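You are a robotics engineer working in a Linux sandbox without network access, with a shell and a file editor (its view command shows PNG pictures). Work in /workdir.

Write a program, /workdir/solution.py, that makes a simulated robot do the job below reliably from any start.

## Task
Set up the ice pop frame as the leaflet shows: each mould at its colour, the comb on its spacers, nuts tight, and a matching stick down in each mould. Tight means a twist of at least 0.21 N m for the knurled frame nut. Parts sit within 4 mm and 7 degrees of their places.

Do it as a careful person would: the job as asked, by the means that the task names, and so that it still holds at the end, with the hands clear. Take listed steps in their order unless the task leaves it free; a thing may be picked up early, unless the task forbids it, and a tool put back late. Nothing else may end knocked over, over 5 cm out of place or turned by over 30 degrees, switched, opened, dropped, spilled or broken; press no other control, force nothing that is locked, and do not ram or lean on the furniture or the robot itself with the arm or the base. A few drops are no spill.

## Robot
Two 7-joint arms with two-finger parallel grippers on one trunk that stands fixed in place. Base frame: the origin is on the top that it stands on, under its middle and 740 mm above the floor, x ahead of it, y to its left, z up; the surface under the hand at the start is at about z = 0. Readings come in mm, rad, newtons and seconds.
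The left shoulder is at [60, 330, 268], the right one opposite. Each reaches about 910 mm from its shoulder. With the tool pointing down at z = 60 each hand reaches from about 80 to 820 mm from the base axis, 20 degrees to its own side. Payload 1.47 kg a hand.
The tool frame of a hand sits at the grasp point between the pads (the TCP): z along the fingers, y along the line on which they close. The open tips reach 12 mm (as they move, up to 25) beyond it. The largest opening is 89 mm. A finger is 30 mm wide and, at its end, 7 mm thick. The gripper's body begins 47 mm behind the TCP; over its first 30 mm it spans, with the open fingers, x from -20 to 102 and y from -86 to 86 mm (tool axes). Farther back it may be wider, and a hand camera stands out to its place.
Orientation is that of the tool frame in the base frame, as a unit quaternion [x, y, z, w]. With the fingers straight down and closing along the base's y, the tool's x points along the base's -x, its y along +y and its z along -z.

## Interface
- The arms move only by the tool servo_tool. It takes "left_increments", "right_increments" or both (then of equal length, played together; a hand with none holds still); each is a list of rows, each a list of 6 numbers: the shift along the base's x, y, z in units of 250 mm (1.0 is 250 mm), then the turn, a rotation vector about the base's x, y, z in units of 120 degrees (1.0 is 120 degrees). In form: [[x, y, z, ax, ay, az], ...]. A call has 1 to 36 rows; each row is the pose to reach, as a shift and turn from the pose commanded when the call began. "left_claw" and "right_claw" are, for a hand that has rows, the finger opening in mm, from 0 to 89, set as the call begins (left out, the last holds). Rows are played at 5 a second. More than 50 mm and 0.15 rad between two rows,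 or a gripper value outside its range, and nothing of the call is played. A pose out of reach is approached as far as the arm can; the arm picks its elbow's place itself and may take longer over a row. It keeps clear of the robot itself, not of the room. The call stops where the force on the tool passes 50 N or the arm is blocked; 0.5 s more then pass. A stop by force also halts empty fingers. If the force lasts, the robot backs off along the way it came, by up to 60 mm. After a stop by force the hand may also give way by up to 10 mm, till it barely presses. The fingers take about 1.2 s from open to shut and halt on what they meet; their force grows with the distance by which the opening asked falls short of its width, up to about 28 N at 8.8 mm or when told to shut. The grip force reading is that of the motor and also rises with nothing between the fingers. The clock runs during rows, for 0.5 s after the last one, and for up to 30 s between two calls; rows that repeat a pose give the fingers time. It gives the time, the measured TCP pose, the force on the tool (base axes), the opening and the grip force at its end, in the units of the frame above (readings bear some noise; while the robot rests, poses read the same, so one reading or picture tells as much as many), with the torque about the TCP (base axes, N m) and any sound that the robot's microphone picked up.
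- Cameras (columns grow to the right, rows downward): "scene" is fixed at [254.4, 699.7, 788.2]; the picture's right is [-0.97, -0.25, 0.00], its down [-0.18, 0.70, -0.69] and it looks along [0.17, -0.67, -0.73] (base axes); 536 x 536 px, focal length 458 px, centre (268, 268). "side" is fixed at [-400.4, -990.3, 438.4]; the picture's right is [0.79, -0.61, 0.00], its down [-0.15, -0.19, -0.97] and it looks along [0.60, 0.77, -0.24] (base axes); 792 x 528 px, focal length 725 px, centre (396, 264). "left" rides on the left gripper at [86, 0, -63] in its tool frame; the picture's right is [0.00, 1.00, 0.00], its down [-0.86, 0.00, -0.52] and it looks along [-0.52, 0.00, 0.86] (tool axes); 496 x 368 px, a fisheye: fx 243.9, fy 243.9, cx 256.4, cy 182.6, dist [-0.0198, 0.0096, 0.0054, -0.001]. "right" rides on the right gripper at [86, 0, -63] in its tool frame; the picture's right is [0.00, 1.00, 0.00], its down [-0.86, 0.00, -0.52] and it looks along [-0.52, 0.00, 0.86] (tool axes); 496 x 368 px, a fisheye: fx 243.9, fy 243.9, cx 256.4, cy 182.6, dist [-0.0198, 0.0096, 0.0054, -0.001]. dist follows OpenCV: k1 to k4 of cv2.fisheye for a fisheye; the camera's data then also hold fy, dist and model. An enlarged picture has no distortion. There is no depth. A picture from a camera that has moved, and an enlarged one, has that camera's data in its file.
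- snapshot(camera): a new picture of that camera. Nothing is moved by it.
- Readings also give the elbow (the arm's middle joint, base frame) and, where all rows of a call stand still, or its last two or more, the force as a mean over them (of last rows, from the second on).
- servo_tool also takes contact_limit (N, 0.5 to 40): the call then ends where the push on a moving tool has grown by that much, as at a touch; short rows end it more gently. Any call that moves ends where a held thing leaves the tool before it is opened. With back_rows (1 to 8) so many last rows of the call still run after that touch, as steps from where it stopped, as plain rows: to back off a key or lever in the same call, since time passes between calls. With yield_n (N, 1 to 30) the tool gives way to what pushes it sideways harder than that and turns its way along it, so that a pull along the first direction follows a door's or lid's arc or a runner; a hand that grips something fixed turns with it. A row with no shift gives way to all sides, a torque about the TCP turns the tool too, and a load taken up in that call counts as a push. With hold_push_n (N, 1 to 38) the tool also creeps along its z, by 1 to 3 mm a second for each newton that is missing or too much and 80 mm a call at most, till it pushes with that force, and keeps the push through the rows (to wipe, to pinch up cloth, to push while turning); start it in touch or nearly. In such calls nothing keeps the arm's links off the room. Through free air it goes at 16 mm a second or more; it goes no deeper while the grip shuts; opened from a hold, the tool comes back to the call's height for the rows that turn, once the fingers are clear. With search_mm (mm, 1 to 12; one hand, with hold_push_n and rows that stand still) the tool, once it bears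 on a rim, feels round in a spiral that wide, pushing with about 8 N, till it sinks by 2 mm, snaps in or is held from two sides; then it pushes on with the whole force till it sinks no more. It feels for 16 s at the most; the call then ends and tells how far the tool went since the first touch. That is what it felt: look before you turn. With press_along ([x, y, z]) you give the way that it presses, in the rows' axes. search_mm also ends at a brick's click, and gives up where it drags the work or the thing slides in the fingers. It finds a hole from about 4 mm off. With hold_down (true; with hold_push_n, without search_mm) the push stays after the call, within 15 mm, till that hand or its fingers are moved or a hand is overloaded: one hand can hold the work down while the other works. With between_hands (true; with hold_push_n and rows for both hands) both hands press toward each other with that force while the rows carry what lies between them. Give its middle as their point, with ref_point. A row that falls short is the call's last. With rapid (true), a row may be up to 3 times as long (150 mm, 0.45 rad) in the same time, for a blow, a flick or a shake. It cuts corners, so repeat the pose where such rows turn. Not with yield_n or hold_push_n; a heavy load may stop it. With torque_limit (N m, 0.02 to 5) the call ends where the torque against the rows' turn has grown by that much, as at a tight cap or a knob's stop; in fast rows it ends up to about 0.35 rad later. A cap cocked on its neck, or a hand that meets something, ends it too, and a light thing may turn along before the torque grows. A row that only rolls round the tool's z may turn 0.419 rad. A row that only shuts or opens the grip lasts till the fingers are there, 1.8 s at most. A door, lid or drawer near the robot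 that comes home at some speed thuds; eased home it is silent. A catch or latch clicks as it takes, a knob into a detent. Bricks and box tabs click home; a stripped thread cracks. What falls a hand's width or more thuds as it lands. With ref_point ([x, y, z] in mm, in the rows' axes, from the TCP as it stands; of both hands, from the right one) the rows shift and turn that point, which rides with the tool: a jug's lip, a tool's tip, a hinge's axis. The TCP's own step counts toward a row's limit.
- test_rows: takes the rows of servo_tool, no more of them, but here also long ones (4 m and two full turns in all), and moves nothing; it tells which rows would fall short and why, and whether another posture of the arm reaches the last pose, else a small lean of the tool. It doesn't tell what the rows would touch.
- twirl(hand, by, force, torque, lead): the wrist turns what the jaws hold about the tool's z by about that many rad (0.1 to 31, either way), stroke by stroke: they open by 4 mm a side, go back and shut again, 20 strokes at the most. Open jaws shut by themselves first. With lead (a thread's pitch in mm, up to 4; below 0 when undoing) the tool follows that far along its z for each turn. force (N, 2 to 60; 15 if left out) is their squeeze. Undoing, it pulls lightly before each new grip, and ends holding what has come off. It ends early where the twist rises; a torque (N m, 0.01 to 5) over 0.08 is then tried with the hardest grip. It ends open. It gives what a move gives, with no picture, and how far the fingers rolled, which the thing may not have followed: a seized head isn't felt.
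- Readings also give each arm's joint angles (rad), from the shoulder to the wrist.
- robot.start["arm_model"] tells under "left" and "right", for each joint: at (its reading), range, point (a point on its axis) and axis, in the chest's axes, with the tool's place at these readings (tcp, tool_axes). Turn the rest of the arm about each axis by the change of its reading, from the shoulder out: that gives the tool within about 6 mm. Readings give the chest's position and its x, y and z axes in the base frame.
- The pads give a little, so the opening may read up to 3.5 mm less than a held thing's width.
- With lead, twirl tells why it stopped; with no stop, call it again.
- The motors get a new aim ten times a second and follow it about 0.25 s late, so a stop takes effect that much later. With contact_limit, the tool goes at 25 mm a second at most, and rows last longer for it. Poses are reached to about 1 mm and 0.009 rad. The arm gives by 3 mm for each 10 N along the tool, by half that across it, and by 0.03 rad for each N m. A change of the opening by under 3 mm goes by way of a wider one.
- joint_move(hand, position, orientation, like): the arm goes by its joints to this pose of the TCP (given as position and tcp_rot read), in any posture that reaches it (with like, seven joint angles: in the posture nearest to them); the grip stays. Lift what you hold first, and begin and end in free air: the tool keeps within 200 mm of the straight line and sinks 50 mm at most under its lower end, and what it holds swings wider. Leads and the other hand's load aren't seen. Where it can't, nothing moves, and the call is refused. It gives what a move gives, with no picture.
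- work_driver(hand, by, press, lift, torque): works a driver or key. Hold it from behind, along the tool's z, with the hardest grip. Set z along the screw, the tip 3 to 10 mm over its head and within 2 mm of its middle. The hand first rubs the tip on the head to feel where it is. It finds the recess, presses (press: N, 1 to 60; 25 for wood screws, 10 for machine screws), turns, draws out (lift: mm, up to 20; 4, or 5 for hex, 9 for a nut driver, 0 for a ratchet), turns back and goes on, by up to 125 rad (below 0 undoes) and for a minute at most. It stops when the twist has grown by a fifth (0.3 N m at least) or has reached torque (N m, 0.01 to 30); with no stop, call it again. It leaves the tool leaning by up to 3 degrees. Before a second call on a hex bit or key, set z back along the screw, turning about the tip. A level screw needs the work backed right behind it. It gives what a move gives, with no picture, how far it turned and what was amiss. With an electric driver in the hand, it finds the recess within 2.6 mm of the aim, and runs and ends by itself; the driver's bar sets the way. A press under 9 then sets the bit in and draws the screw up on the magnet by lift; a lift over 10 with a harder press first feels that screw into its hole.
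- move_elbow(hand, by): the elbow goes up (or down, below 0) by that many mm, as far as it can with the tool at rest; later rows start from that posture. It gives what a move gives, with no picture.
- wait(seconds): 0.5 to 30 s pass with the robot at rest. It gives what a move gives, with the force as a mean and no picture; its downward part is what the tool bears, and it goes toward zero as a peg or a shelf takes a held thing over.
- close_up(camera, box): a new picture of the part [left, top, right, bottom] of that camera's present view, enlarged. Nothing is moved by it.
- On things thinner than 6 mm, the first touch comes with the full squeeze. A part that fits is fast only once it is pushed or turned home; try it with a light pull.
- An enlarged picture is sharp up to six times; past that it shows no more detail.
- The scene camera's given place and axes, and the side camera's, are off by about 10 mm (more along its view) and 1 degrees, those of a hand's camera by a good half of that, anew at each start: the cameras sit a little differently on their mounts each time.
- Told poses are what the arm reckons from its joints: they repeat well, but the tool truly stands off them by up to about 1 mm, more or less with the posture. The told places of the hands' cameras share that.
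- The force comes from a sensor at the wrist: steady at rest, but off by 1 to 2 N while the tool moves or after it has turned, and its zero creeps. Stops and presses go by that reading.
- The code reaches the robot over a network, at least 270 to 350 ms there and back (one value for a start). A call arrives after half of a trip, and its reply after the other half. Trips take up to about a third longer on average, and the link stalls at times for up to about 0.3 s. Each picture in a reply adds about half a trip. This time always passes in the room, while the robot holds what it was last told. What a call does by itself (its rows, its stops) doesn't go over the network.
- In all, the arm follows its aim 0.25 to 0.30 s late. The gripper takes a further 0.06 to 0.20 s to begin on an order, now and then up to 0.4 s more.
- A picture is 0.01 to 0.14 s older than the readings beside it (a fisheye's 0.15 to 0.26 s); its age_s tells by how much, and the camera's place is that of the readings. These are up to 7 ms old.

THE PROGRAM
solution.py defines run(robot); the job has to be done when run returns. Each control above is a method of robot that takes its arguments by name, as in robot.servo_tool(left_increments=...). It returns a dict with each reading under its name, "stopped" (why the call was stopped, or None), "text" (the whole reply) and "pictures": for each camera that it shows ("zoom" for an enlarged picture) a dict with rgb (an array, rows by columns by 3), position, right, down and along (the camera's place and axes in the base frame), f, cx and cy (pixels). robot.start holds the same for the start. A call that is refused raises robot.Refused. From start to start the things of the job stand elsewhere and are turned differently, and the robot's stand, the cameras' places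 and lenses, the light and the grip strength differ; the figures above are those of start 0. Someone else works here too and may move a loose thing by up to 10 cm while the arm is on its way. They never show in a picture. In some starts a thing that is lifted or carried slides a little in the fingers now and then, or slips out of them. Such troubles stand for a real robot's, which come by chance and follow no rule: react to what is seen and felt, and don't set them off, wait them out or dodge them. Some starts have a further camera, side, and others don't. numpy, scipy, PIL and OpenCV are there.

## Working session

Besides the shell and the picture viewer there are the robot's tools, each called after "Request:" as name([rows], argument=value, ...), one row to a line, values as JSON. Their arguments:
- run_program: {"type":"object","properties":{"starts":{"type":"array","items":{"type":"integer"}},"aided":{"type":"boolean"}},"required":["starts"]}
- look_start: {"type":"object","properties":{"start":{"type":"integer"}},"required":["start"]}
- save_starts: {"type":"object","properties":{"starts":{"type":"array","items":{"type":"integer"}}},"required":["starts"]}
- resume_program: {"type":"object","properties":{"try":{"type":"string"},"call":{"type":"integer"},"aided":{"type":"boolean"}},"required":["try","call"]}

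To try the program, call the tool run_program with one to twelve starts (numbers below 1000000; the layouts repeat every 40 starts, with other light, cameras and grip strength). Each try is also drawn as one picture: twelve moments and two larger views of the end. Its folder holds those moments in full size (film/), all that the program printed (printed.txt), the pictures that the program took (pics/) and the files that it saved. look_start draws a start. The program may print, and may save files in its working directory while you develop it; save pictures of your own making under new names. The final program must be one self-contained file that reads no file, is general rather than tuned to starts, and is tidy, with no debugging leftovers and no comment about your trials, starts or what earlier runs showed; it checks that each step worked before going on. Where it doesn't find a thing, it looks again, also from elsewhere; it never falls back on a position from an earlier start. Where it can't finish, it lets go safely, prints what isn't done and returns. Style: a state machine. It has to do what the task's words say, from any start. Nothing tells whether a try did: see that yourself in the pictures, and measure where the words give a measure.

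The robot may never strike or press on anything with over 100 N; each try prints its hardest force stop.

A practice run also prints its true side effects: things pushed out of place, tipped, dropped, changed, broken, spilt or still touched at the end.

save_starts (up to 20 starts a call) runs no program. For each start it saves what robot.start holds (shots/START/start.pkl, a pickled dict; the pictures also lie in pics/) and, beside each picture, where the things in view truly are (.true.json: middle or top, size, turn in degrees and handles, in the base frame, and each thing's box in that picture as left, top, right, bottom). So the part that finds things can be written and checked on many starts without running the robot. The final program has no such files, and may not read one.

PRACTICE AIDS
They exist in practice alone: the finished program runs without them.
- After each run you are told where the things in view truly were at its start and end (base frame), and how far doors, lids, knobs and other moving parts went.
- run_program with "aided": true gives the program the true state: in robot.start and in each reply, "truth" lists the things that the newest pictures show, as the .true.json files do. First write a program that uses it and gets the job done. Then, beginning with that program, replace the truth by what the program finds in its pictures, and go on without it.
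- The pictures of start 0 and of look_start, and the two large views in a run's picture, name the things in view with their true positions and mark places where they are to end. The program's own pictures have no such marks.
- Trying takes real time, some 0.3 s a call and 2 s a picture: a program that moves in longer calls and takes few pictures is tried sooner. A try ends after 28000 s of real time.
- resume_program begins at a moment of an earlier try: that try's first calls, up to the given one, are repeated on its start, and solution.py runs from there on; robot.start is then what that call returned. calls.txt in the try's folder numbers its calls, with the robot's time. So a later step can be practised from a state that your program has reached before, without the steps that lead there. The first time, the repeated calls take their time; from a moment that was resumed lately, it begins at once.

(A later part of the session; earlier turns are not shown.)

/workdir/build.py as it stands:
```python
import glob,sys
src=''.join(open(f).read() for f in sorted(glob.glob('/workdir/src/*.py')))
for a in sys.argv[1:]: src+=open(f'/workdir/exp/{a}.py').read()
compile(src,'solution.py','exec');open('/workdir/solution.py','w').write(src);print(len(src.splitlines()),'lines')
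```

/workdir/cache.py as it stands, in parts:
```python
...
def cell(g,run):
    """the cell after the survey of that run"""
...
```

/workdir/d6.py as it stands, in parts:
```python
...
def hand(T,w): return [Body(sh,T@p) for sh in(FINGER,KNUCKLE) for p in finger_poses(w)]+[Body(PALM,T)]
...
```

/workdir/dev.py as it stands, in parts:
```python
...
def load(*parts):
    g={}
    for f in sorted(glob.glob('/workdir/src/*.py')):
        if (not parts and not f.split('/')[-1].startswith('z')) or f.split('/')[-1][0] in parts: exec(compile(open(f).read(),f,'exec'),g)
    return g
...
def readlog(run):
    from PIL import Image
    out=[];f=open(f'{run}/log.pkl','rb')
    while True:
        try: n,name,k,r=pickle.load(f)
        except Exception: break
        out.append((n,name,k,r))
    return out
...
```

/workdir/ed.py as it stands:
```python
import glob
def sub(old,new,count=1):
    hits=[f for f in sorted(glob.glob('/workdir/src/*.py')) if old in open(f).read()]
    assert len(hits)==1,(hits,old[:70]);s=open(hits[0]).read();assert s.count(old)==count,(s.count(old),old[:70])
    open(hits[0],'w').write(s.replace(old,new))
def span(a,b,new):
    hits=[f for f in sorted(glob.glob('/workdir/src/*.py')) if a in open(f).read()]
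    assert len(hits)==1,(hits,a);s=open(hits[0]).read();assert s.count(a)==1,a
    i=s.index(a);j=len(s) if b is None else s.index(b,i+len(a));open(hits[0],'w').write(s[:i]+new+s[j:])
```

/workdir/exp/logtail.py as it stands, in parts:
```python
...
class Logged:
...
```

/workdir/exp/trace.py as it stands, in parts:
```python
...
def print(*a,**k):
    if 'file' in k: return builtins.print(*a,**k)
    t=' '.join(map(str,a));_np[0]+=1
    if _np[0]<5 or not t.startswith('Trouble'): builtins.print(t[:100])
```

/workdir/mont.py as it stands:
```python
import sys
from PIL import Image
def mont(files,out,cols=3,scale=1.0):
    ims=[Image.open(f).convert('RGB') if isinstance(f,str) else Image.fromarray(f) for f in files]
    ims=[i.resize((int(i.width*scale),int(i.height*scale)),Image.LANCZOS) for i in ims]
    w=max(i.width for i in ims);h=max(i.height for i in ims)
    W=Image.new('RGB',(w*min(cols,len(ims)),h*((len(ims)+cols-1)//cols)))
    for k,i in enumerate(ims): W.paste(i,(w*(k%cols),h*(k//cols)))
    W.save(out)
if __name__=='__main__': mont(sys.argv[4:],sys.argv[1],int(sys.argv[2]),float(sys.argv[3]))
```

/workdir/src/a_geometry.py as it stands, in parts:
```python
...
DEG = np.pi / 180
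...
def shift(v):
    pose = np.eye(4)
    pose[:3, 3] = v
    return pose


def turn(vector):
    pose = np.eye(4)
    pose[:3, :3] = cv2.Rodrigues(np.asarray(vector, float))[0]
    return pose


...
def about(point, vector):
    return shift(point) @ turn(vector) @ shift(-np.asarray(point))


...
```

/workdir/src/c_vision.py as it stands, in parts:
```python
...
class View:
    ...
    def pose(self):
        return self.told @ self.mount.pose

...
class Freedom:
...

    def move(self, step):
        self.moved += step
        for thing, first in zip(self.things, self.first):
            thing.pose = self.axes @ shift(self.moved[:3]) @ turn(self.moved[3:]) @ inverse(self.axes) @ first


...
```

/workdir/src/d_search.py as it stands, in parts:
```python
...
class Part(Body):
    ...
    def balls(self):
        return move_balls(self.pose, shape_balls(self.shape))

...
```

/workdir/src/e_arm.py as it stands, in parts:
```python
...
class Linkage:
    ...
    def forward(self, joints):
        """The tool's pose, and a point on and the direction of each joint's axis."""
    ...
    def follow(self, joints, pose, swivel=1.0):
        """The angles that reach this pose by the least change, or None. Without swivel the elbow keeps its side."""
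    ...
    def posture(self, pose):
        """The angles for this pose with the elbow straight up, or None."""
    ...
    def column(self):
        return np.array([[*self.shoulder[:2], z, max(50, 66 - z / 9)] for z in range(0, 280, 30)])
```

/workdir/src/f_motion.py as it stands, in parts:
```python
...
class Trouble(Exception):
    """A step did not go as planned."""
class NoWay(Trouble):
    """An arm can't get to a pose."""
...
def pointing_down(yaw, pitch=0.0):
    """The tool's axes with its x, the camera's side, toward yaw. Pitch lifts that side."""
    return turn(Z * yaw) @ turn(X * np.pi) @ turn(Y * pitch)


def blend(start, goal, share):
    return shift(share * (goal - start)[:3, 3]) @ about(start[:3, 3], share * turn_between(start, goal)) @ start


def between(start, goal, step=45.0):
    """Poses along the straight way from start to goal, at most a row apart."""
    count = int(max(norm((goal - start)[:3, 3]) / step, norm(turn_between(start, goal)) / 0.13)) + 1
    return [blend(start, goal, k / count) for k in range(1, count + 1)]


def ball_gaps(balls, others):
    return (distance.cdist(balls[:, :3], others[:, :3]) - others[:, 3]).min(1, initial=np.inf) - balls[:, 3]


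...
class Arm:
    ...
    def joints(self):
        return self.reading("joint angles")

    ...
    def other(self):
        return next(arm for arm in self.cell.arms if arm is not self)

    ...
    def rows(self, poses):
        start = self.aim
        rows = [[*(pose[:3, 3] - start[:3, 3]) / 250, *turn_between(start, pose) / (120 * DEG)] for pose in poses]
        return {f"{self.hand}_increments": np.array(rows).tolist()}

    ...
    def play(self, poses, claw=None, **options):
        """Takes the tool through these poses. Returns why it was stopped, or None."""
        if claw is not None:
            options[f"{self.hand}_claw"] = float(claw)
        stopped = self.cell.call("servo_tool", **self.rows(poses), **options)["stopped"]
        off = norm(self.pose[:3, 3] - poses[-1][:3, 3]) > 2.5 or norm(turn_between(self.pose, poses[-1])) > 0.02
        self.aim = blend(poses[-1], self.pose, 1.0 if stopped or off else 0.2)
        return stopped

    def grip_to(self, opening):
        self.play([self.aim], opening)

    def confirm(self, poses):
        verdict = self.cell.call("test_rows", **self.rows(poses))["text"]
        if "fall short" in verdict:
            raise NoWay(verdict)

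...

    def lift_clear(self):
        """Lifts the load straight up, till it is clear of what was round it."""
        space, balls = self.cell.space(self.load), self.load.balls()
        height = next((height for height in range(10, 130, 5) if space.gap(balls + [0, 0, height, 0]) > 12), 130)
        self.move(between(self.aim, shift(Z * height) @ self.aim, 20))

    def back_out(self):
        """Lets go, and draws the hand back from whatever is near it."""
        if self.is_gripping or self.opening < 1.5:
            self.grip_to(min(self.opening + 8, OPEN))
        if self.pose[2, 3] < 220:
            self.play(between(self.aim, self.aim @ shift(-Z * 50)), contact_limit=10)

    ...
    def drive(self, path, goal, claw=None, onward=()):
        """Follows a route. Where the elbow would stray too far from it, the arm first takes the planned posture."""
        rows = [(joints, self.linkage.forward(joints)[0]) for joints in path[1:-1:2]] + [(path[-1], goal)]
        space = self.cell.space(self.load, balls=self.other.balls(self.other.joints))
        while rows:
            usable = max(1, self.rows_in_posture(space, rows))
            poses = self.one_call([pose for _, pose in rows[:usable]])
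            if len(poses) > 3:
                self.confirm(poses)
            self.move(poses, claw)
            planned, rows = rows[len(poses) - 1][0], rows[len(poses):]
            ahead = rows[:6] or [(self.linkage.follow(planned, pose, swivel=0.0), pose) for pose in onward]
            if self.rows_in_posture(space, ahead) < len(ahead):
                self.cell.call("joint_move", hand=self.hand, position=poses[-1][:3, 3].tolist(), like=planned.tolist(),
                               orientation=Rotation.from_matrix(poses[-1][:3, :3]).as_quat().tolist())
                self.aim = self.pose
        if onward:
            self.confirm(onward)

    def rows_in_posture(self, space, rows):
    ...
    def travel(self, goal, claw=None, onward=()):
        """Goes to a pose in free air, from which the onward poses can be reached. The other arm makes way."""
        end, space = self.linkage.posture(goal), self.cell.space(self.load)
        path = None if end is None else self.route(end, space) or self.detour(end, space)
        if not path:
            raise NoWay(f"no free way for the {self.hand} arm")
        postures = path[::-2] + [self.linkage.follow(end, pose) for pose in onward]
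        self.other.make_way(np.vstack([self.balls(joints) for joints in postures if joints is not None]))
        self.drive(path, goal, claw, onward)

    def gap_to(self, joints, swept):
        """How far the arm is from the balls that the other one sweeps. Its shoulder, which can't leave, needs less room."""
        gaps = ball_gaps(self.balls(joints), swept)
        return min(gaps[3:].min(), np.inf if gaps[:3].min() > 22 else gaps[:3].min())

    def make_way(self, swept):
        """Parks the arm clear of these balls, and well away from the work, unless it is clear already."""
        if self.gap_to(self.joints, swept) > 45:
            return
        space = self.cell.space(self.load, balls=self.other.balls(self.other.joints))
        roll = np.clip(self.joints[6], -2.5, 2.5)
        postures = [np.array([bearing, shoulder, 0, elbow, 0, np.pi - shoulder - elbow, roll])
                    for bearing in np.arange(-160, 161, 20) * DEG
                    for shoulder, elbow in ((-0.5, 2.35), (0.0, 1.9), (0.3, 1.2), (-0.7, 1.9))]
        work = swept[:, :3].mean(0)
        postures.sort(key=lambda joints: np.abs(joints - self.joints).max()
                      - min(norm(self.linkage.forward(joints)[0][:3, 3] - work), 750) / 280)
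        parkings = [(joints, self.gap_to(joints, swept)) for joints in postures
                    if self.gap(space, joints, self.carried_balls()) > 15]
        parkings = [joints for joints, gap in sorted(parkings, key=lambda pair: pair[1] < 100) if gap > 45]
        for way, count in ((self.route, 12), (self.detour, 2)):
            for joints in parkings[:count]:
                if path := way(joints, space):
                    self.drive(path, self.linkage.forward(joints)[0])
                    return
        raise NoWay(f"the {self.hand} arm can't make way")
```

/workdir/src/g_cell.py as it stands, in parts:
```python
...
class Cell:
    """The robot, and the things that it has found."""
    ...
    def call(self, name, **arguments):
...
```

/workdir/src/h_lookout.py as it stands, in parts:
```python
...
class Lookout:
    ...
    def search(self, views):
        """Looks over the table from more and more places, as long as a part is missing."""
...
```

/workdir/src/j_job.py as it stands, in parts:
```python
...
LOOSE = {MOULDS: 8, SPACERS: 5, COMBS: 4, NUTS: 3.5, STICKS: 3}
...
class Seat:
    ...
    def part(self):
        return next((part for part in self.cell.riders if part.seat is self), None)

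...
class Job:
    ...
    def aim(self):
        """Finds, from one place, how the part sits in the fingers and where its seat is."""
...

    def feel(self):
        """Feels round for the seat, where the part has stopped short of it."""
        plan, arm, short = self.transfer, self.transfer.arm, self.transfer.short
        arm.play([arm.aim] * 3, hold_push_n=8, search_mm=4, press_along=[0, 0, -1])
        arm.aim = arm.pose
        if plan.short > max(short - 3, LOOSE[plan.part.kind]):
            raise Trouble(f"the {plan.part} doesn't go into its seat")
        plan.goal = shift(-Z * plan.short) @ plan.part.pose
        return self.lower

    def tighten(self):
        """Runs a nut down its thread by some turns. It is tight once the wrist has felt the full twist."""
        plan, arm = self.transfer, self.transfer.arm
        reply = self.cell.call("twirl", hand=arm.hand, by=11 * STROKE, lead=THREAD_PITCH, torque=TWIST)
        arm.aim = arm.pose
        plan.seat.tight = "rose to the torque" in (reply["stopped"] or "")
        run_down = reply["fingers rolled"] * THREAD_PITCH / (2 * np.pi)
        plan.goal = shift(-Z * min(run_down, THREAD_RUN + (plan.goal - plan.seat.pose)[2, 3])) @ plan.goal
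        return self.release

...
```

```bash
cd /workdir && cat > d28.py <<'E'
from dev import *
import sys,re,os
g=load();globals().update(g)
for run in sorted(glob.glob('runs/0[12][0-9]_*')) if len(sys.argv)<2 else sys.argv[1:]:
    if not os.path.exists(run+'/log.pkl'): continue
    L=readlog(run)
    class Stub: start=L[0][3]
    try: c=Cell(Stub())
    except Exception: continue
    last=None
    for n,name,k,r in L[1:]:
        if isinstance(r,str): print(run,n,name,'REFUSED',r[:100]);continue
        m=re.search(r'\(row (\d+): ([^;]*);',r.get('text',''))
        if m and name in('test_rows','servo_tool'):
            a=c.arms['right_increments' in k];rows=np.array(k[a.hand+'_increments']);q=a.joints;P=a.pose
            for row in rows[:int(m[1])]:
                q2=a.linkage.follow(q,shift(row[:3]*250)@about(P[:3,3],row[3:]*120*DEG)@P);q=q if q2 is None else q2
            A,B=a.balls(q),np.vstack([a.other.balls(a.other.joints),a.other.linkage.column()]);D=distance.cdist(A[:,:3],B[:,:3])-A[:,3:]-B[:,3]
            i,j=np.unravel_index(D.argmin(),D.shape);key=(i,j,int(D.min()/8))
            if key!=last: print(run[5:],n,a.hand[0],m[1],'/',len(rows),m[2][-22:],'gap %.0f'%D.min(),i if i<14 else i-len(A),j if j<14 else j-len(B)+10,q.round(1),a.other.joints.round(1)[:4],q2 is None)
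            last=key
        c.readings.update(r)
E
python3 d28.py
```

```text
010_start33 7 l 6 / 18  meet the robot's body gap 163 6 -7 [ 1.6 -0.   0.7  0.7 -0.5  2.8  2.3] [ 0.9 -0.   0.1  1.6] False
011_start0 3 l 22 / 36  meet the robot's body gap 169 -1 1 [ 1.1 -0.   0.5  2.8  0.   0.4 -1.1] [-0.7 -0.4  0.   2.2] False
011_start0 4 l 19 / 36  meet the robot's body gap 246 -1 1 [ 1.2 -0.3  0.5  3.   0.4  0.4 -1.3] [-0.7 -0.4  0.   2.2] False
011_start0 5 l 15 / 36  meet the robot's body gap 287 -1 2 [ 1.5 -0.3  0.7  3.   0.5  0.4 -1. ] [-0.7 -0.4  0.   2.2] False
011_start0 6 l 29 / 36  meet the robot's body gap 143 -21 1 [ 1.1 -0.5  0.6  2.5  0.3  1.1 -1.2] [-0.7 -0.4  0.   2.2] False
011_start0 7 l 20 / 36  meet the robot's body gap 208 -21 1 [ 1.  -0.9  0.5  2.7  0.4  1.2 -1.4] [-0.7 -0.4  0.   2.2] False
011_start0 8 l 21 / 36  meet the robot's body gap 226 -21 1 [ 0.9 -1.1  0.9  2.6  0.7  1.4 -1.3] [-0.7 -0.4  0.   2.2] False
011_start0 9 l 33 / 36  meet the robot's body gap 146 -21 2 [ 0.9 -0.6  0.6  1.9  0.3  1.7 -1.1] [-0.7 -0.4  0.   2.2] False
011_start0 10 l 24 / 36  meet the robot's body gap 190 -21 2 [ 0.8 -0.8  0.5  2.1  0.4  1.8 -1.4] [-0.7 -0.4  0.   2.2] False
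011_start0 11 l 25 / 36  meet the robot's body gap 202 -21 2 [ 0.6 -0.9  0.7  2.   0.6  1.9 -1.3] [-0.7 -0.4  0.   2.2] False
011_start0 12 l 31 / 36  meet the robot's body gap 172 -21 5 [ 1.1 -0.1  0.7  1.   0.1  2.2 -0.8] [-0.7 -0.4  0.   2.2] False
011_start0 13 l 28 / 36  meet the robot's body gap 206 -21 5 [ 0.6 -0.3  0.8  1.1  0.3  2.2 -1.1] [-0.7 -0.4  0.   2.2] False
011_start0 14 l 18 / 36  meet the robot's body gap 259 -21 5 [ 0.5 -0.6  0.7  1.2  0.5  2.4 -1.1] [-0.7 -0.4  0.   2.2] False
011_start0 15 l 12 / 36 uld meet the other arm gap 0 -1 0 [ 1.1  0.5  0.3  2.  -0.3  0.7 -1. ] [-0.7 -0.4  0.   2.2] False
011_start0 16 l 3 / 36 uld meet the other arm gap 18 -7 0 [ 0.9  0.1  0.5  2.  -0.1  1.  -1.3] [-0.7 -0.4  0.   2.2] False
011_start0 17 l 12 / 36 (1 is at the shoulder) gap 358 -1 1 [ 0.7 -0.4  0.1  3.1  0.   0.4 -1.9] [-0.7 -0.4  0.   2.2] True
011_start0 18 l 17 / 36 (1 is at the shoulder) gap 361 -1 1 [ 0.7 -0.4  0.1  3.1  0.   0.7 -1.9] [-0.7 -0.4  0.   2.2] True
011_start0 19 l 18 / 36  meet the robot's body gap 354 -1 0 [ 0.7 -0.3  0.1  3.   0.   0.9 -1.9] [-0.7 -0.4  0.   2.2] False
011_start0 20 l 19 / 36  meet the robot's body gap 339 -1 0 [ 0.7  0.   0.1  2.8 -0.   1.1 -1.8] [-0.7 -0.4  0.   2.2] False
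011_start0 22 l 17 / 36  meet the robot's body gap 170 -1 1 [ 1.  -0.   0.5  2.7  0.   0.4 -0.2] [-0.7 -0.4  0.   2.2] False
011_start0 23 l 22 / 36  meet the robot's body gap 231 -7 2 [ 1.1 -0.2  0.6  3.   0.4  0.4 -0.2] [-0.7 -0.4  0.   2.2] False
011_start0 24 l 12 / 36  meet the robot's body gap 294 -7 2 [ 1.5 -0.4  0.7  3.1  0.6  0.5  0. ] [-0.7 -0.4  0.   2.2] False
011_start0 25 l 23 / 36  meet the robot's body gap 116 -7 1 [ 1.  -0.5  0.5  2.5  0.3  1.1 -0.2] [-0.7 -0.4  0.   2.2] False
011_start0 26 l 27 / 36  meet the robot's body gap 166 -7 1 [ 1.  -0.8  0.7  2.6  0.5  1.2 -0.2] [-0.7 -0.4  0.   2.2] False
011_start0 27 l 11 / 36  meet the robot's body gap 258 -7 1 [ 1.  -1.3  0.8  2.7  0.7  1.6 -0.3] [-0.7 -0.4  0.   2.2] False
011_start0 28 l 27 / 36  meet the robot's body gap 114 -7 2 [ 0.9 -0.6  0.6  2.   0.3  1.7 -0.2] [-0.7 -0.4  0.   2.2] False
011_start0 29 l 29 / 36  meet the robot's body gap 151 -7 2 [ 0.7 -0.8  0.6  2.   0.5  1.8 -0.3] [-0.7 -0.4  0.   2.2] False
011_start0 30 l 13 / 36  meet the robot's body gap 239 -7 2 [ 0.7 -1.1  0.6  2.1  0.6  2.  -0.3] [-0.7 -0.4  0.   2.2] False
011_start0 31 l 31 / 36  meet the robot's body gap 149 -7 5 [ 1.  -0.1  0.8  1.   0.1  2.2  0.2] [-0.7 -0.4  0.   2.2] False
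011_start0 32 l 29 / 36  meet the robot's body gap 177 -7 5 [ 0.6 -0.3  0.8  1.1  0.3  2.2  0. ] [-0.7 -0.4  0.   2.2] False
011_start0 33 l 18 / 36  meet the robot's body gap 240 -7 5 [ 0.4 -0.6  0.7  1.2  0.6  2.4 -0.1] [-0.7 -0.4  0.   2.2] False
011_start0 34 l 11 / 36 uld meet the other arm gap 7 -1 0 [ 1.   0.5  0.4  2.  -0.3  0.7  0. ] [-0.7 -0.4  0.   2.2] False
011_start0 35 l 7 / 36 uld meet the other arm gap 0 -7 0 [ 0.9  0.2  0.5  1.9 -0.1  1.1 -0.2] [-0.7 -0.4  0.   2.2] False
011_start0 36 l 11 / 36 (1 is at the shoulder) gap 342 -7 0 [ 0.7 -0.4  0.1  3.1  0.1  0.4 -0.8] [-0.7 -0.4  0.   2.2] True
011_start0 37 l 20 / 36  meet the robot's body gap 361 -1 1 [ 0.7 -0.4  0.1  3.1  0.1  0.7 -0.8] [-0.7 -0.4  0.   2.2] True
011_start0 39 l 21 / 36  meet the robot's body gap 344 -1 0 [ 0.7 -0.   0.1  2.9  0.   1.1 -0.8] [-0.7 -0.4  0.   2.2] False
011_start0 41 l 23 / 36  meet the robot's body gap 170 -1 1 [ 1.1 -0.   0.5  2.8  0.   0.4  1.5] [-0.7 -0.4  0.   2.2] False
011_start0 42 l 20 / 36  meet the robot's body gap 242 -1 1 [ 1.2 -0.3  0.5  3.   0.3  0.4  1.4] [-0.7 -0.4  0.   2.2] False
011_start0 43 l 15 / 36  meet the robot's body gap 287 -1 2 [ 1.5 -0.3  0.6  3.   0.5  0.4  1.6] [-0.7 -0.4  0.   2.2] False
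011_start0 44 l 27 / 36  meet the robot's body gap 139 -16 1 [ 1.1 -0.5  0.6  2.5  0.3  1.1  1.4] [-0.7 -0.4  0.   2.2] False
011_start0 45 l 27 / 36  meet the robot's body gap 181 -16 1 [ 1.  -0.8  0.7  2.6  0.5  1.2  1.3] [-0.7 -0.4  0.   2.2] False
011_start0 46 l 15 / 36  meet the robot's body gap 256 -16 1 [ 1.  -1.2  0.8  2.7  0.7  1.5  1.3] [-0.7 -0.4  0.   2.2] False
011_start0 47 l 31 / 36  meet the robot's body gap 143 -16 2 [ 1.  -0.6  0.6  1.9  0.3  1.7  1.5] [-0.7 -0.4  0.   2.2] False
011_start0 48 l 31 / 36  meet the robot's body gap 166 -16 2 [ 0.7 -0.7  0.7  2.   0.4  1.8  1.4] [-0.7 -0.4  0.   2.2] False
011_start0 49 l 18 / 36  meet the robot's body gap 235 -16 2 [ 0.7 -1.   0.6  2.1  0.6  1.9  1.3] [-0.7 -0.4  0.   2.2] False
011_start0 50 l 31 / 36  meet the robot's body gap 168 -16 5 [ 1.1 -0.1  0.7  1.   0.1  2.2  1.8] [-0.7 -0.4  0.   2.2] False
011_start0 51 l 29 / 36  meet the robot's body gap 197 -16 5 [ 0.7 -0.3  0.8  1.1  0.3  2.2  1.6] [-0.7 -0.4  0.   2.2] False
011_start0 52 l 18 / 36  meet the robot's body gap 258 -16 5 [ 0.5 -0.6  0.7  1.2  0.5  2.4  1.5] [-0.7 -0.4  0.   2.2] False
011_start0 53 l 11 / 36 uld meet the other arm gap 7 -1 0 [ 1.1  0.5  0.3  2.  -0.3  0.7  1.6] [-0.7 -0.4  0.   2.2] False
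011_start0 54 l 8 / 36 uld meet the other arm gap 5 -26 0 [ 0.9  0.2  0.5  1.9 -0.1  1.1  1.4] [-0.7 -0.4  0.   2.2] False
011_start0 55 l 12 / 36 (1 is at the shoulder) gap 357 -26 0 [ 0.8 -0.4  0.   3.1  0.   0.4  0.8] [-0.7 -0.4  0.   2.2] True
011_start0 56 l 19 / 36  meet the robot's body gap 361 -1 1 [ 0.7 -0.4  0.1  3.1  0.   0.7  0.8] [-0.7 -0.4  0.   2.2] True
011_start0 57 l 19 / 36  meet the robot's body gap 357 -1 0 [ 0.7 -0.3  0.1  3.   0.   0.9  0.8] [-0.7 -0.4  0.   2.2] False
011_start0 58 l 20 / 36  meet the robot's body gap 342 -1 0 [0.7 0.  0.1 2.8 0.  1.1 0.8] [-0.7 -0.4  0.   2.2] False
011_start0 60 l 19 / 36  meet the robot's body gap 169 -1 1 [ 1.  -0.   0.5  2.7  0.   0.4  2.5] [-0.7 -0.4  0.   2.2] False
011_start0 61 l 24 / 36  meet the robot's body gap 227 -1 1 [ 1.1 -0.2  0.7  2.9  0.3  0.4  2.5] [-0.7 -0.4  0.   2.2] False
011_start0 62 l 1 / 36 (1 is at the shoulder) gap 335 -9 1 [ 0.6 -0.6  0.   2.5  0.   1.2  1.7] [-0.7 -0.4  0.   2.2] True
011_start0 63 l 25 / 36  meet the robot's body gap 159 -2 2 [ 1.  -0.5  0.6  2.5  0.3  1.1  2.4] [-0.7 -0.4  0.   2.2] False
011_start0 64 l 27 / 36  meet the robot's body gap 203 -2 2 [ 1.  -0.8  0.7  2.6  0.5  1.2  2.4] [-0.7 -0.4  0.   2.2] False
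011_start0 65 l 22 / 36  meet the robot's body gap 237 -26 1 [ 0.8 -1.1  0.9  2.6  0.8  1.5  2.3] [-0.7 -0.4  0.   2.2] False
011_start0 66 l 30 / 36  meet the robot's body gap 164 -27 2 [ 0.9 -0.6  0.6  2.   0.3  1.7  2.5] [-0.7 -0.4  0.   2.2] False
011_start0 67 l 33 / 36  meet the robot's body gap 179 -26 2 [ 0.7 -0.8  0.7  1.9  0.5  1.8  2.4] [-0.7 -0.4  0.   2.2] False
011_start0 68 l 23 / 36  meet the robot's body gap 228 -26 2 [ 0.6 -1.   0.7  2.   0.6  1.9  2.3] [-0.7 -0.4  0.   2.2] False
011_start0 69 l 31 / 36  meet the robot's body gap 194 -83 5 [ 1.  -0.1  0.8  1.   0.1  2.2  2.9] [-0.7 -0.4  0.   2.2] False
011_start0 70 l 29 / 36  meet the robot's body gap 226 -83 5 [ 0.6 -0.3  0.8  1.1  0.3  2.2  2.6] [-0.7 -0.4  0.   2.2] False
011_start0 71 l 18 / 36  meet the robot's body gap 281 -26 5 [ 0.4 -0.6  0.7  1.2  0.6  2.4  2.5] [-0.7 -0.4  0.   2.2] False
011_start0 72 l 11 / 36 uld meet the other arm gap 7 -1 0 [ 1.   0.5  0.4  2.  -0.3  0.7  2.6] [-0.7 -0.4  0.   2.2] False
011_start0 73 l 8 / 36 uld meet the other arm gap 16 -9 0 [ 0.8  0.2  0.5  1.9 -0.1  1.1  2.5] [-0.7 -0.4  0.   2.2] False
011_start0 74 l 12 / 36 (1 is at the shoulder) gap 358 -1 1 [ 0.7 -0.4  0.1  3.1  0.1  0.4  1.8] [-0.7 -0.4  0.   2.2] True
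011_start0 75 l 17 / 36 (1 is at the shoulder) gap 361 -1 1 [ 0.7 -0.4  0.1  3.1  0.1  0.7  1.8] [-0.7 -0.4  0.   2.2] True
011_start0 76 l 18 / 36  meet the robot's body gap 354 -1 0 [ 0.7 -0.3  0.1  3.   0.   0.9  1.8] [-0.7 -0.4  0.   2.2] False
011_start0 77 l 19 / 36  meet the robot's body gap 339 -1 0 [ 0.6  0.   0.1  2.8 -0.   1.1  1.8] [-0.7 -0.4  0.   2.2] False
011_start0 79 l 27 / 36 uld meet the other arm gap -9 -1 -11 [ 0.8  0.5  0.1  1.8 -0.1  0.9  2. ] [ 0.3 -0.4  0.   2.3] False
011_start0 80 l 28 / 36 uld meet the other arm gap -25 -8 -8 [ 0.8  0.3  0.2  1.5 -0.1  1.3  2. ] [ 0.3 -0.4  0.   2.3] False
011_start0 81 l 26 / 36 uld meet the other arm gap -8 -9 -1 [ 0.8  0.4  0.1  1.1 -0.1  1.7  2. ] [ 0.3 -0.4  0.   2.3] False
011_start0 82 l 27 / 36 the arm is stretched gap 398 9 -31 [ 0.1  1.1 -0.3  0.7  0.3  1.3  1. ] [ 0.3 -0.4  0.   2.3] True
011_start0 83 l 24 / 36 the arm is stretched gap 409 5 -31 [ 0.2  1.  -0.4  0.7  0.3  1.5  0.9] [ 0.3 -0.4  0.   2.3] True
015_start11 173 r 31 / 34 uld meet the other arm gap 10 -16 1 [ 1.3  0.6  0.   1.1 -0.   1.4 -2.2] [-1.4  0.3 -0.5  1.2] False
015_start11 186 r 31 / 34 uld meet the other arm gap 1 -7 1 [ 1.4  0.5 -0.2  1.2  0.1  1.4 -0.9] [-1.7  0.5 -1.1  1.2] False
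015_start11 201 r 31 / 34 uld meet the other arm gap 11 -83 0 [ 1.8  0.7 -0.8  1.1  0.5  1.5  2.4] [-1.2  0.4 -0.8  1.2] False
015_start11 220 r 30 / 34 uld meet the other arm gap 14 -25 1 [ 1.4  0.5 -0.3  1.1  0.1  1.5 -0.4] [-1.   0.5 -1.1  1.2] False
015_start11 233 r 31 / 33 uld meet the other arm gap 8 -9 1 [ 1.6  0.6 -0.5  1.1  0.3  1.5  1.1] [-0.7  0.5 -1.1  1.2] False
016_start11 260 r 22 / 28 uld meet the other arm gap 10 -53 0 [ 1.4  0.5 -0.3  1.2  0.5  1.5  1.5] [-1.8  0.4 -0.8  1.2] False
016_start11 606 r 10 / 10 uld meet the other arm gap -6 -7 1 [ 0.6  0.   0.7  2.1  0.6  1.  -1.6] [-0.1  0.  -1.   1.9] False
016_start11 609 r 11 / 11 uld meet the other arm gap -17 -16 0 [ 0.7  0.3  0.6  1.7  0.3  1.3 -1.9] [-0.5  0.  -1.3  1.9] False
016_start11 676 r 8 / 8 uld meet the other arm gap -11 -26 0 [ 0.8  0.3  0.6  1.7  0.3  1.3 -1.9] [-0.9  0.  -0.8  1.9] False
016_start11 745 r 23 / 25 uld meet the other arm gap 29 -59 9 [ 0.9  0.8  0.8  0.9 -0.1  1.4 -1.2] [2.3 0.4 0.7 1.2] False
016_start4 245 l 9 / 14 uld meet the other arm gap 9 -7 0 [ 1.   0.1  0.3  2.2  0.1  0.8 -1. ] [-0.4  0.4 -0.9  1.2] False
021_start0 306 r 34 / 34 uld meet the other arm gap 2 -9 0 [ 0.9  0.5  0.5  1.5 -0.1  1.1  1.9] [-1.6  0.4 -0.7  1.2] False
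021_start15 69 r 9 / 9 uld meet the other arm gap 13 -7 0 [ 1.3  0.4  0.   1.7 -0.   1.  -0.2] [-1.5  0.4 -0.8  1.2] False
021_start33 201 r 1 / 1 uld meet the other arm gap -13 -1 0 [ 1.3  0.5  0.2  1.9 -0.4  0.9  2.5] [-1.1  0.3 -0.3  1.2] False
021_start33 206 r 1 / 2 uld meet the other arm gap -2 -2 0 [ 1.2  0.4  0.2  1.9 -0.3  1.   2.4] [-1.1  0.3 -0.3  1.2] False
021_start33 229 r 1 / 1 uld meet the other arm gap -14 -1 0 [ 1.5  0.6 -0.1  1.7 -0.1  0.9  2.3] [-1.6  0.3 -0.6  1.2] False
021_start33 231 r 2 / 2 uld meet the other arm gap -7 -2 0 [ 1.5  0.6 -0.1  1.7 -0.1  1.   2.3] [-1.6  0.3 -0.6  1.2] False
021_start33 295 r 16 / 18 uld meet the other arm gap 14 -4 0 [ 1.1  0.2  0.5  2.2 -0.1  0.8  0.7] [-0.2  0.  -0.5  1.9] False
022_start42 103 r 2 / 4 uld meet the other arm gap 10 -31 0 [ 1.6  0.5 -0.2  1.7 -0.2  0.7  1.4] [-2.4  0.3 -0.6  1.2] False
022_start45 179 r 10 / 14 uld meet the other arm gap 6 -31 0 [ 1.4 -0.1  0.1  2.1  0.2  1.   1.6] [-0.5  0.  -0.5  1.9] False
022_start46 345 l 6 / 12 uld meet the other arm gap 8 -9 0 [ 1.4  0.1 -0.   2.2  0.2  0.5  2.7] [-1.1  0.  -1.   1.9] False
022_start47 229 l 7 / 11 uld meet the other arm gap -15 -7 0 [ 1.3  0.5 -0.   1.6  0.   1.1 -0.9] [-1.7  0.5 -1.   1.2] False
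022_start50 284 r 28 / 34 uld meet the other arm gap -2 -53 0 [ 0.7  0.7  0.9  1.2 -0.2  1.4  1.8] [-1.4  0.4 -1.   1.2] False
022_start50 286 r 28 / 34 uld meet the other arm gap 1 -83 0 [ 0.6  0.6  0.9  1.4 -0.2  1.2  2.1] [-1.4  0.4 -1.   1.2] False
022_start52 199 l 22 / 27 uld meet the other arm gap 2 -9 0 [0.7 0.1 0.7 2.1 0.2 0.6 2.2] [-0.5  0.  -0.9  1.9] False
022_start52 289 r 2 / 2 uld meet the other arm gap 7 -2 0 [ 0.9  0.4  0.5  2.1 -0.2  0.5  2.7] [-0.6  0.4 -0.7  1.2] False
022_start52 292 r 2 / 12 uld meet the other arm gap 1 -8 0 [ 0.9  0.3  0.6  2.1 -0.2  0.6  2.6] [-0.9  0.4 -0.8  1.2] False
022_start54 70 r 13 / 13 uld meet the other arm gap 2 -4 0 [ 0.8  0.8  0.8  1.4 -0.6  1.2  0.1] [-1.6  0.4 -0.7  1.2] False
022_start54 187 l 19 / 24 uld meet the other arm gap 16 -7 0 [ 1.6  0.  -0.   2.1  0.1  1.2  0.4] [-0.6  0.4 -0.6  1.2] False
022_start54 225 r 5 / 5 uld meet the other arm gap 5 -7 0 [ 2.7 -0.2 -1.3  2.4 -0.2  0.6 -0.4] [-0.4  0.4 -1.   1.2] False
022_start54 257 r 1 / 9 uld meet the other arm gap 8 -7 2 [ 2.  -0.3 -0.6  2.2 -0.1  0.7 -0.1] [-0.3  0.5 -1.   1.2] False
022_start56 191 l 16 / 20 uld meet the other arm gap -6 -9 0 [0.9 0.3 0.4 1.9 0.1 0.9 2. ] [-0.5 -0.  -0.8  1.9] False
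022_start56 243 r 6 / 12 uld meet the other arm gap 17 -7 0 [ 1.1  0.1  0.1  2.2  0.1  0.8 -1. ] [-0.9  0.4 -0.7  1.2] False
022_start67 68 r 8 / 12 uld meet the other arm gap -27 -7 0 [ 1.3  0.4  0.1  1.8 -0.1  0.8 -0.3] [-2.   0.5 -1.2  1.2] False
022_start67 262 l 9 / 13 uld meet the other arm gap 19 -9 0 [ 0.1 -0.   1.3  2.3  0.1  0.6  2.1] [-0.3  0.5 -1.1  1.2] False
022_start67 358 l 1 / 4  meet the robot's body gap 17 -83 1 [1.3 0.7 0.1 1.6 0.4 0.9 1.4] [ 1.9 -0.7  0.1  1.9] False
022_start72 373 l 3 / 30 uld meet the other arm gap 13 -77 0 [ 0.7  0.2  0.5  1.7  0.4  1.2 -1.1] [-0.4 -0.5 -2.   1.2] False
022_start72 390 l 10 / 17 uld meet the other arm gap -17 -83 0 [ 0.9  0.8  0.8  0.9 -0.2  1.6  1.7] [-2.   0.6 -1.3  1.2] False
022_start72 396 l 10 / 17 uld meet the other arm gap -15 -83 0 [ 0.9  0.8  0.8  0.9 -0.2  1.6  1.7] [-2.   0.5 -1.2  1.2] False
022_start72 406 l 10 / 17 uld meet the other arm gap -8 -83 0 [ 0.9  0.8  0.8  0.9 -0.2  1.6  1.7] [-2.1  0.4 -1.   1.2] False
```

```bash
cd /workdir && grep -h -B4 "TROUBLE release" runs/022_start45/notes.txt | cut -c1-200; n=$(grep "TROUBLE release" runs/022_start45/notes.txt | awk '{print $1}'); python3 lg.py runs/022_start45 $((n-3)) $n; python3 lg.py runs/022_start67 315 319; echo; grep -h "  feel" runs/022_*/notes.txt | cut -c1-100; python3 - <<'E'
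import glob,re,collections
for f in sorted(glob.glob('/workdir/runs/022_*/notes.txt')):
    kind=None;out=[]
    for l in open(f):
        m=re.search(r'== (\w+) (\w+)',l)
        if m: kind=m[2];first=True
        m=re.search(r'  lower \[\S+ \S+ (\S+)\|',l)
        if m and first:
            first=False
            if float(m[1])>2: out.append('%s %s@%s'%(kind,m[1],l.split()[0]))
    print(f[18:26],out)
E
```

```text
279   633 stopped servo_tool stopped in row 7 (left hand): the force on the tool changed by as much as was asked; the commanded pose now lies on the row's line, as far along as the tool got
279   633   lower [-0.2 0.6 6.3|-0.1 -0.1 -0.1] [0.4 0.6 0.2] [-0.06  0.02  0.  ]
280   651   feel [0.0 0.0 -0.5|0.0 0.0 0.0] [  2.1 -11.3   8.1] [-0.25 -0.26 -0.02]
281   652   lower [0.0 0.1 -0.6|0.0 0.1 -0.2] [  1.8 -11.4   8. ] [-0.2  -0.26 -0.05]
283   656 TROUBLE release the left hand fell short
280 651.2 servo_tool left {'hold_push_n': 8, 'search_mm': 4, 'press_along': [0, 0, -1]} rows 3 err [-1.3  5.8 -6.4] [-1.5 -0.9  1.1] pos [166.5, 8.0, 150.5] F [2.1, -11.3, 8.1] M [-0.25, -0.26, -0.02] g 26.0 23.7 
281 652.4 servo_tool left {'contact_limit': 7} rows 1 err [ 0.   0.1 -0.1] [ 0.   0.1 -0.2] pos [166.5, 8.1, 150.4] F [1.8, -11.4, 8.0] M [-0.2, -0.26, -0.05] g 26.0 23.5 
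282 654.8 servo_tool left {'left_claw': 42.0} rows 1 err [ 1.  -1.1  0.2] [ 0.3  0.5 -0.2] pos [167.5, 7.0, 150.6] F [-0.4, -0.1, -0.1] M [0.02, -0.05, -0.04] g 42.0 0.1 
283 656.4 servo_tool left {} rows 3 err [-0.6  9.8 -5.5] [0.8 0.3 0.5] pos [160.3, -10.2, 179.2] F [-0.1, 0.1, -0.1] M [0.0, 0.0, 0.0] g 42.0 0.1 
315 591.1 servo_tool right {'contact_limit': 7} rows 7 err [0.1 0.3 6.1] [-0.4  0.1  0.2] pos [319.8, 128.8, 156.7] F [-0.4, -1.0, -0.5] M [-0.02, -0.01, 0.0] g 25.5 21.4 stopped in row 7 (right hand): the force on the tool changed
316 608.9 servo_tool right {'hold_push_n': 8, 'search_mm': 4, 'press_along': [0, 0, -1]} rows 3 err [-5.  -2.1 -6.9] [ 1.6 -1.4 -1.5] pos [314.8, 126.7, 149.8] F [9.4, -5.9, 9.6] M [-0.12, -0.29, -0.03] g 26.0 21.0 
317 610.0 servo_tool right {'contact_limit': 7} rows 1 err [ 0.   0.  -0.3] [ 0.   0.  -0.2] pos [314.8, 126.7, 149.7] F [9.7, -5.8, 9.3] M [-0.08, -0.25, -0.05] g 26.0 20.5 
318 612.3 servo_tool right {'right_claw': 42.0} rows 1 err [ 1.  -0.2 -0.5] [0.1 0.1 0.1] pos [315.8, 126.5, 149.2] F [0.0, 0.0, -0.2] M [0.03, 0.0, 0.0] g 42.3 0.1 
319 613.7 servo_tool right {} rows 3 err [-10.8   1.8  -6.6] [-0.3  0.9  0.6] pos [302.3, 119.7, 184.8] F [0.3, 0.0, -0.3] M [0.03, 0.04, 0.0] g 42.3 0.0 

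280   651   feel [0.0 0.0 -0.5|0.0 0.0 0.0] [  2.1 -11.3   8.1] [-0.25 -0.26 -0.02]
172   302   feel [0.0 0.0 -0.3|0.0 0.0 0.0] [-0.2  0.4  0.8] [ 0.   -0.01  0.01]
192   345   feel [0.0 0.0 -0.2|0.0 0.0 0.0] [-0.1 -0.3  0.9] [-0.03  0.03  0.  ]
222   406   feel [0.0 0.0 -1.7|0.0 0.0 0.0] [0.2 0.5 0.5] [-0.04  0.03  0.01]
248   447   feel [0.0 0.0 -0.1|0.0 0.0 0.0] [-0.7 -0.2  0.6] [-0.02 -0.02  0.  ]
292   670   feel [0.0 0.0 -2.2|0.0 0.0 0.0] [ 3.8 -3.2  4.7] [ 0.01  0.13 -0.03]
247   421   feel [0.0 0.0 -1.0|0.0 0.0 0.0] [0.3 0.4 0.3] [-0.1  -0.02  0.02]
438  1014   feel [0.0 0.0 -2.6|0.0 0.0 0.0] [-0.4 -0.1  1.3] [-0.01 -0.01  0.  ]
206   370   feel [0.0 0.0 -0.3|0.0 0.0 0.0] [-0.1 -0.2  0.7] [0.01 0.01 0.  ]
236   429   feel [0.0 0.0 -1.0|0.0 0.0 0.0] [ 0.1 -0.6  0.4] [0.18 0.09 0.06]
221   398   feel [0.0 0.0 -2.5|0.0 0.0 0.0] [-1.4  3.7 -1.1] [-0.07 -0.09 -0.16]
370   908   feel [0.0 0.0 0.2|0.0 0.0 0.0] [0.3 0.2 0.9] [0.03 0.02 0.  ]
213   387   feel [0.0 0.0 31.7|0.0 0.0 0.0] [ 0.6 -4.   9.7] [-0.08 -0.05 -0.02]
253   476   feel [0.0 0.0 -1.4|0.0 0.0 0.0] [-0.3  0.   0.7] [ 0.   -0.01  0.01]
278   537   feel [0.0 0.0 -1.1|0.0 0.0 0.0] [-0.5  0.   1. ] [0.02 0.04 0.01]
316   609   feel [0.0 0.0 -0.7|0.0 0.0 0.0] [ 9.4 -5.9  9.6] [-0.12 -0.29 -0.03]
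293   462   feel [0.0 0.0 0.7|0.0 0.0 0.0] [-0.2  0.1  1.2] [0.   0.01 0.  ]
start42/ []
start43/ ['mould 2.6@170']
start45/ ['mould 6.2@109', 'nut 6.3@279']
start46/ []
start47/ ['spacer 47.8@171', 'spacer 48.2@191', 'comb 26.5@221', 'nut 6.9@247', 'nut 5.8@291', 'stick 2.9@369']
start50/ []
start52/ ['nut 6.6@246', 'stick 67.4@437']
start54/ []
start56/ ['spacer 47.4@205', 'comb 27.1@235']
start61/ ['nut 7.2@220', 'stick 70.0@369']
start67/ ['spacer 54.6@212', 'spacer 32.8@252', 'spacer 46.4@277', 'nut 6.1@315']
start72/ ['spacer 48.9@292']
```

```bash
cd /workdir && cat > e5.py <<'E'
from ed import *
span('''    def confirm(self, poses):''','''    def move(self''','''    def can_reach(self, poses):
        return "fall short" not in self.cell.call("test_rows", **self.rows(poses))["text"]

    def confirm(self, poses):
        if not self.can_reach(poses):
            raise NoWay(f"the {self.hand} hand would fall short")

''')
span('''    def lift_clear(self):''','''    def back_out''','''    def lift_clear(self):
        """Lifts the load clear of what is round it: straight up, or else the way that the hand came."""
        space, balls = self.cell.space(self.load), self.load.balls()
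        height = next((height for height in range(10, 130, 5) if space.gap(balls + [0, 0, height, 0]) > 12), 130)
        ways = [between(self.aim, shift(way * height) @ self.aim, 20) for way in (Z, -self.aim[:3, 2])]
        self.move(ways[0] if self.can_reach(ways[0]) else ways[1])

''')
sub('''                self.cell.call("joint_move", hand=self.hand, position=poses[-1][:3, 3].tolist(), like=planned.tolist(),
                               orientation=Rotation.from_matrix(poses[-1][:3, :3]).as_quat().tolist())
                self.aim = self.pose
        if onward:
            self.confirm(onward)
''','''                self.take_posture(planned, poses[-1])
        if onward:
            self.confirm(onward)

    def take_posture(self, joints, pose):
        self.cell.call("joint_move", hand=self.hand, position=pose[:3, 3].tolist(), like=joints.tolist(),
                       orientation=Rotation.from_matrix(pose[:3, :3]).as_quat().tolist())
        self.aim = self.pose
''')
sub('''        postures = path[::-2] + [self.linkage.follow(end, pose) for pose in onward]
''','''        postures = path[::-2] + [self.linkage.follow(end, pose) for pose in [*onward, shift(Z * 40) @ goal]]
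''')
span('''    def gap_to(self, joints, swept):''','''    def make_way''','''    def gap_to(self, joints, swept):
        """How far the arm is from the balls that the other one sweeps. Its shoulder can't leave, and needs less room."""
        gaps = ball_gaps(self.balls(joints), swept)
        return min(gaps[3:].min(), 1.5 * gaps[:3].min())

''')
span('''        parkings = [joints for joints, gap in sorted(''','''        raise NoWay(f"the {self.hand} arm can't make way")''','''        parkings.sort(key=lambda pair: -min(pair[1], 100) // 10)
        for way, count in ((self.route, 12), (self.detour, 2)):
            for joints, gap in parkings[:count]:
                if gap > 25 and (path := way(joints, space)):
                    self.drive(path, self.linkage.forward(joints)[0])
                    if self.gap_to(self.joints, swept) < min(gap - 5, 60):
                        self.take_posture(joints, self.aim)
                    return
''')
span('''    def feel(self):''','''    def tighten''','''    def feel(self):
        """Where the part has stopped short of its seat, presses it lightly, and then feels round for the way in."""
        plan, arm, short = self.transfer, self.transfer.arm, self.transfer.short
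        for search in ({}, {"search_mm": 4}):
            arm.play([arm.aim] * 7, hold_push_n=8, press_along=[0, 0, -1], **search)
            arm.aim = arm.pose
            if plan.short < max(short - 3, LOOSE[plan.part.kind]):
                plan.goal = shift(-Z * plan.short) @ plan.part.pose
                return self.lower
        raise Trouble(f"the {plan.part} doesn't go into its seat")

''')
sub('''        self.aim = blend(poses[-1], self.pose, 1.0 if stopped or off else 0.2)
''','''        self.aim = blend(poses[-1], self.pose, 1.0 if stopped or off else 0.2)
        if self.load and ("left the tool" in (stopped or "") or not self.is_gripping):
            raise Trouble(f"the {self.load} slipped out of the fingers")
''')
E
python3 e5.py; cat > exp/col.py <<'E'
import re
def run(robot):
    c=Cell(Logged(robot));L,R=c.arms;out=[]
    def probe(a,bearing,z,lean,yaw,far=170,step=3.2):
        o=turn(Z*bearing*DEG)[:3,0];base=R.linkage.shoulder*[1,1,0]+Z*z
        rot=turn(np.cross(Z,o)*lean*DEG)@pointing_down((bearing+yaw)*DEG)
        poses=[shift(base+o*(far+40)+Z*120)@rot]+[shift(base+o*(far-step*k))@rot for k in range(35)]
        t=c.call('test_rows',**a.rows(poses))['text'];m=re.search(r'\(row (\d+): ([^;]*);',t)
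        out.append((a.hand,a.opening,bearing,z,lean,yaw,m and int(m[1]),m and m[2],m and poses[int(m[1])-1],t))
    q=np.array([-1.2,0.0,0,1.9,0,np.pi-1.9,0]);R.take_posture(q,R.linkage.forward(q)[0])
    P=shift([260,-180,300])@pointing_down(-60*DEG);L.take_posture(L.linkage.posture(P),P)
    for op in (30,70):
        L.grip_to(op)
        for b,z,lean,yaw in itertools.product((30,80),(10,25,40,60,100),(15,30,50),(0,180,-90)):
            if b==30 or lean==30: probe(L,b,z,lean,yaw)
    P=shift([300,200,350])@pointing_down(-60*DEG);L.take_posture(L.linkage.posture(P),P)
    R.grip_to(30)
    for z,lean,yaw in itertools.product((10,25,40,60,100),(30,45,60),(10,170)): probe(R,-60,z,lean,yaw,200,4)
    pickle.dump(out,open('col.pkl','wb'))
E
python3 build.py logtail col
```

```text
2233 lines
```

Request:
run_program(starts=[0])

```text
start 0: the program ran to its end; ended at 69 s after 156 calls; force stops 0; side effects: none; picture: runs/023_start0/film.png
truly, at the start (base frame, mm): ice pop frame middle [396.0, -80.0, 65.0], turned -102.0 degrees; orange pop mould middle [505.0, 233.0, 42.0], turned 9.0 degrees; pink pop mould middle [317.0, 175.0, 50.0], turned -90.0 degrees; green pop mould middle [283.0, 400.0, 13.0], turned -83.0 degrees; orange pop mould middle [317.0, 235.0, 50.0], turned -90.0 degrees; green pop mould middle [403.0, 175.0, 50.0], turned -90.0 degrees; pink pop mould middle [587.0, 281.0, 42.0], turned 158.0 degrees; orange pop stick middle [356.0, -421.0, 62.0], turned -96.0 degrees; pink pop stick middle [421.0, -380.0, 62.0], turned -96.0 degrees; green pop stick middle [416.0, -428.0, 62.0], turned -96.0 degrees; orange pop stick middle [427.0, -332.0, 62.0], turned -96.0 degrees; green pop stick middle [367.0, -326.0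, 62.0], turned -96.0 degrees; pink pop stick middle [362.0, -374.0, 62.0], turned -96.0 degrees; stick comb middle [203.0, -82.0, 6.0], turned -86.0 degrees; spacer middle [230.0, 174.0, 11.0], turned -50.0 degrees; spacer middle [274.0, -171.0, 11.0], turned -34.0 degrees
truly, at the end (base frame, mm): ice pop frame middle [396.0, -80.0, 65.0], turned -102.0 degrees; orange pop mould middle [505.0, 233.0, 42.0], turned 9.0 degrees; pink pop mould middle [317.0, 175.0, 50.0], turned -90.0 degrees; green pop mould middle [283.0, 400.0, 13.0], turned -83.0 degrees; orange pop mould middle [317.0, 235.0, 50.0], turned -90.0 degrees; green pop mould middle [403.0, 175.0, 50.0], turned -90.0 degrees; pink pop mould middle [587.0, 281.0, 42.0], turned 158.0 degrees; orange pop stick middle [356.0, -421.0, 62.0], turned -96.0 degrees; pink pop stick middle [421.0, -380.0, 62.0], turned -96.0 degrees; green pop stick middle [416.0, -428.0, 62.0], turned -96.0 degrees; orange pop stick middle [427.0, -332.0, 62.0], turned -96.0 degrees; green pop stick middle [367.0, -326.0, 62.0], turned -96.0 degrees; pink pop stick middle [362.0, -374.0, 62.0], turned -96.0 degrees; stick comb middle [203.0, -82.0, 6.0], turned -86.0 degrees; spacer middle [230.0, 174.0, 11.0], turned -50.0 degrees; spacer middle [274.0, -171.0, 11.0], turned -34.0 degrees
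```

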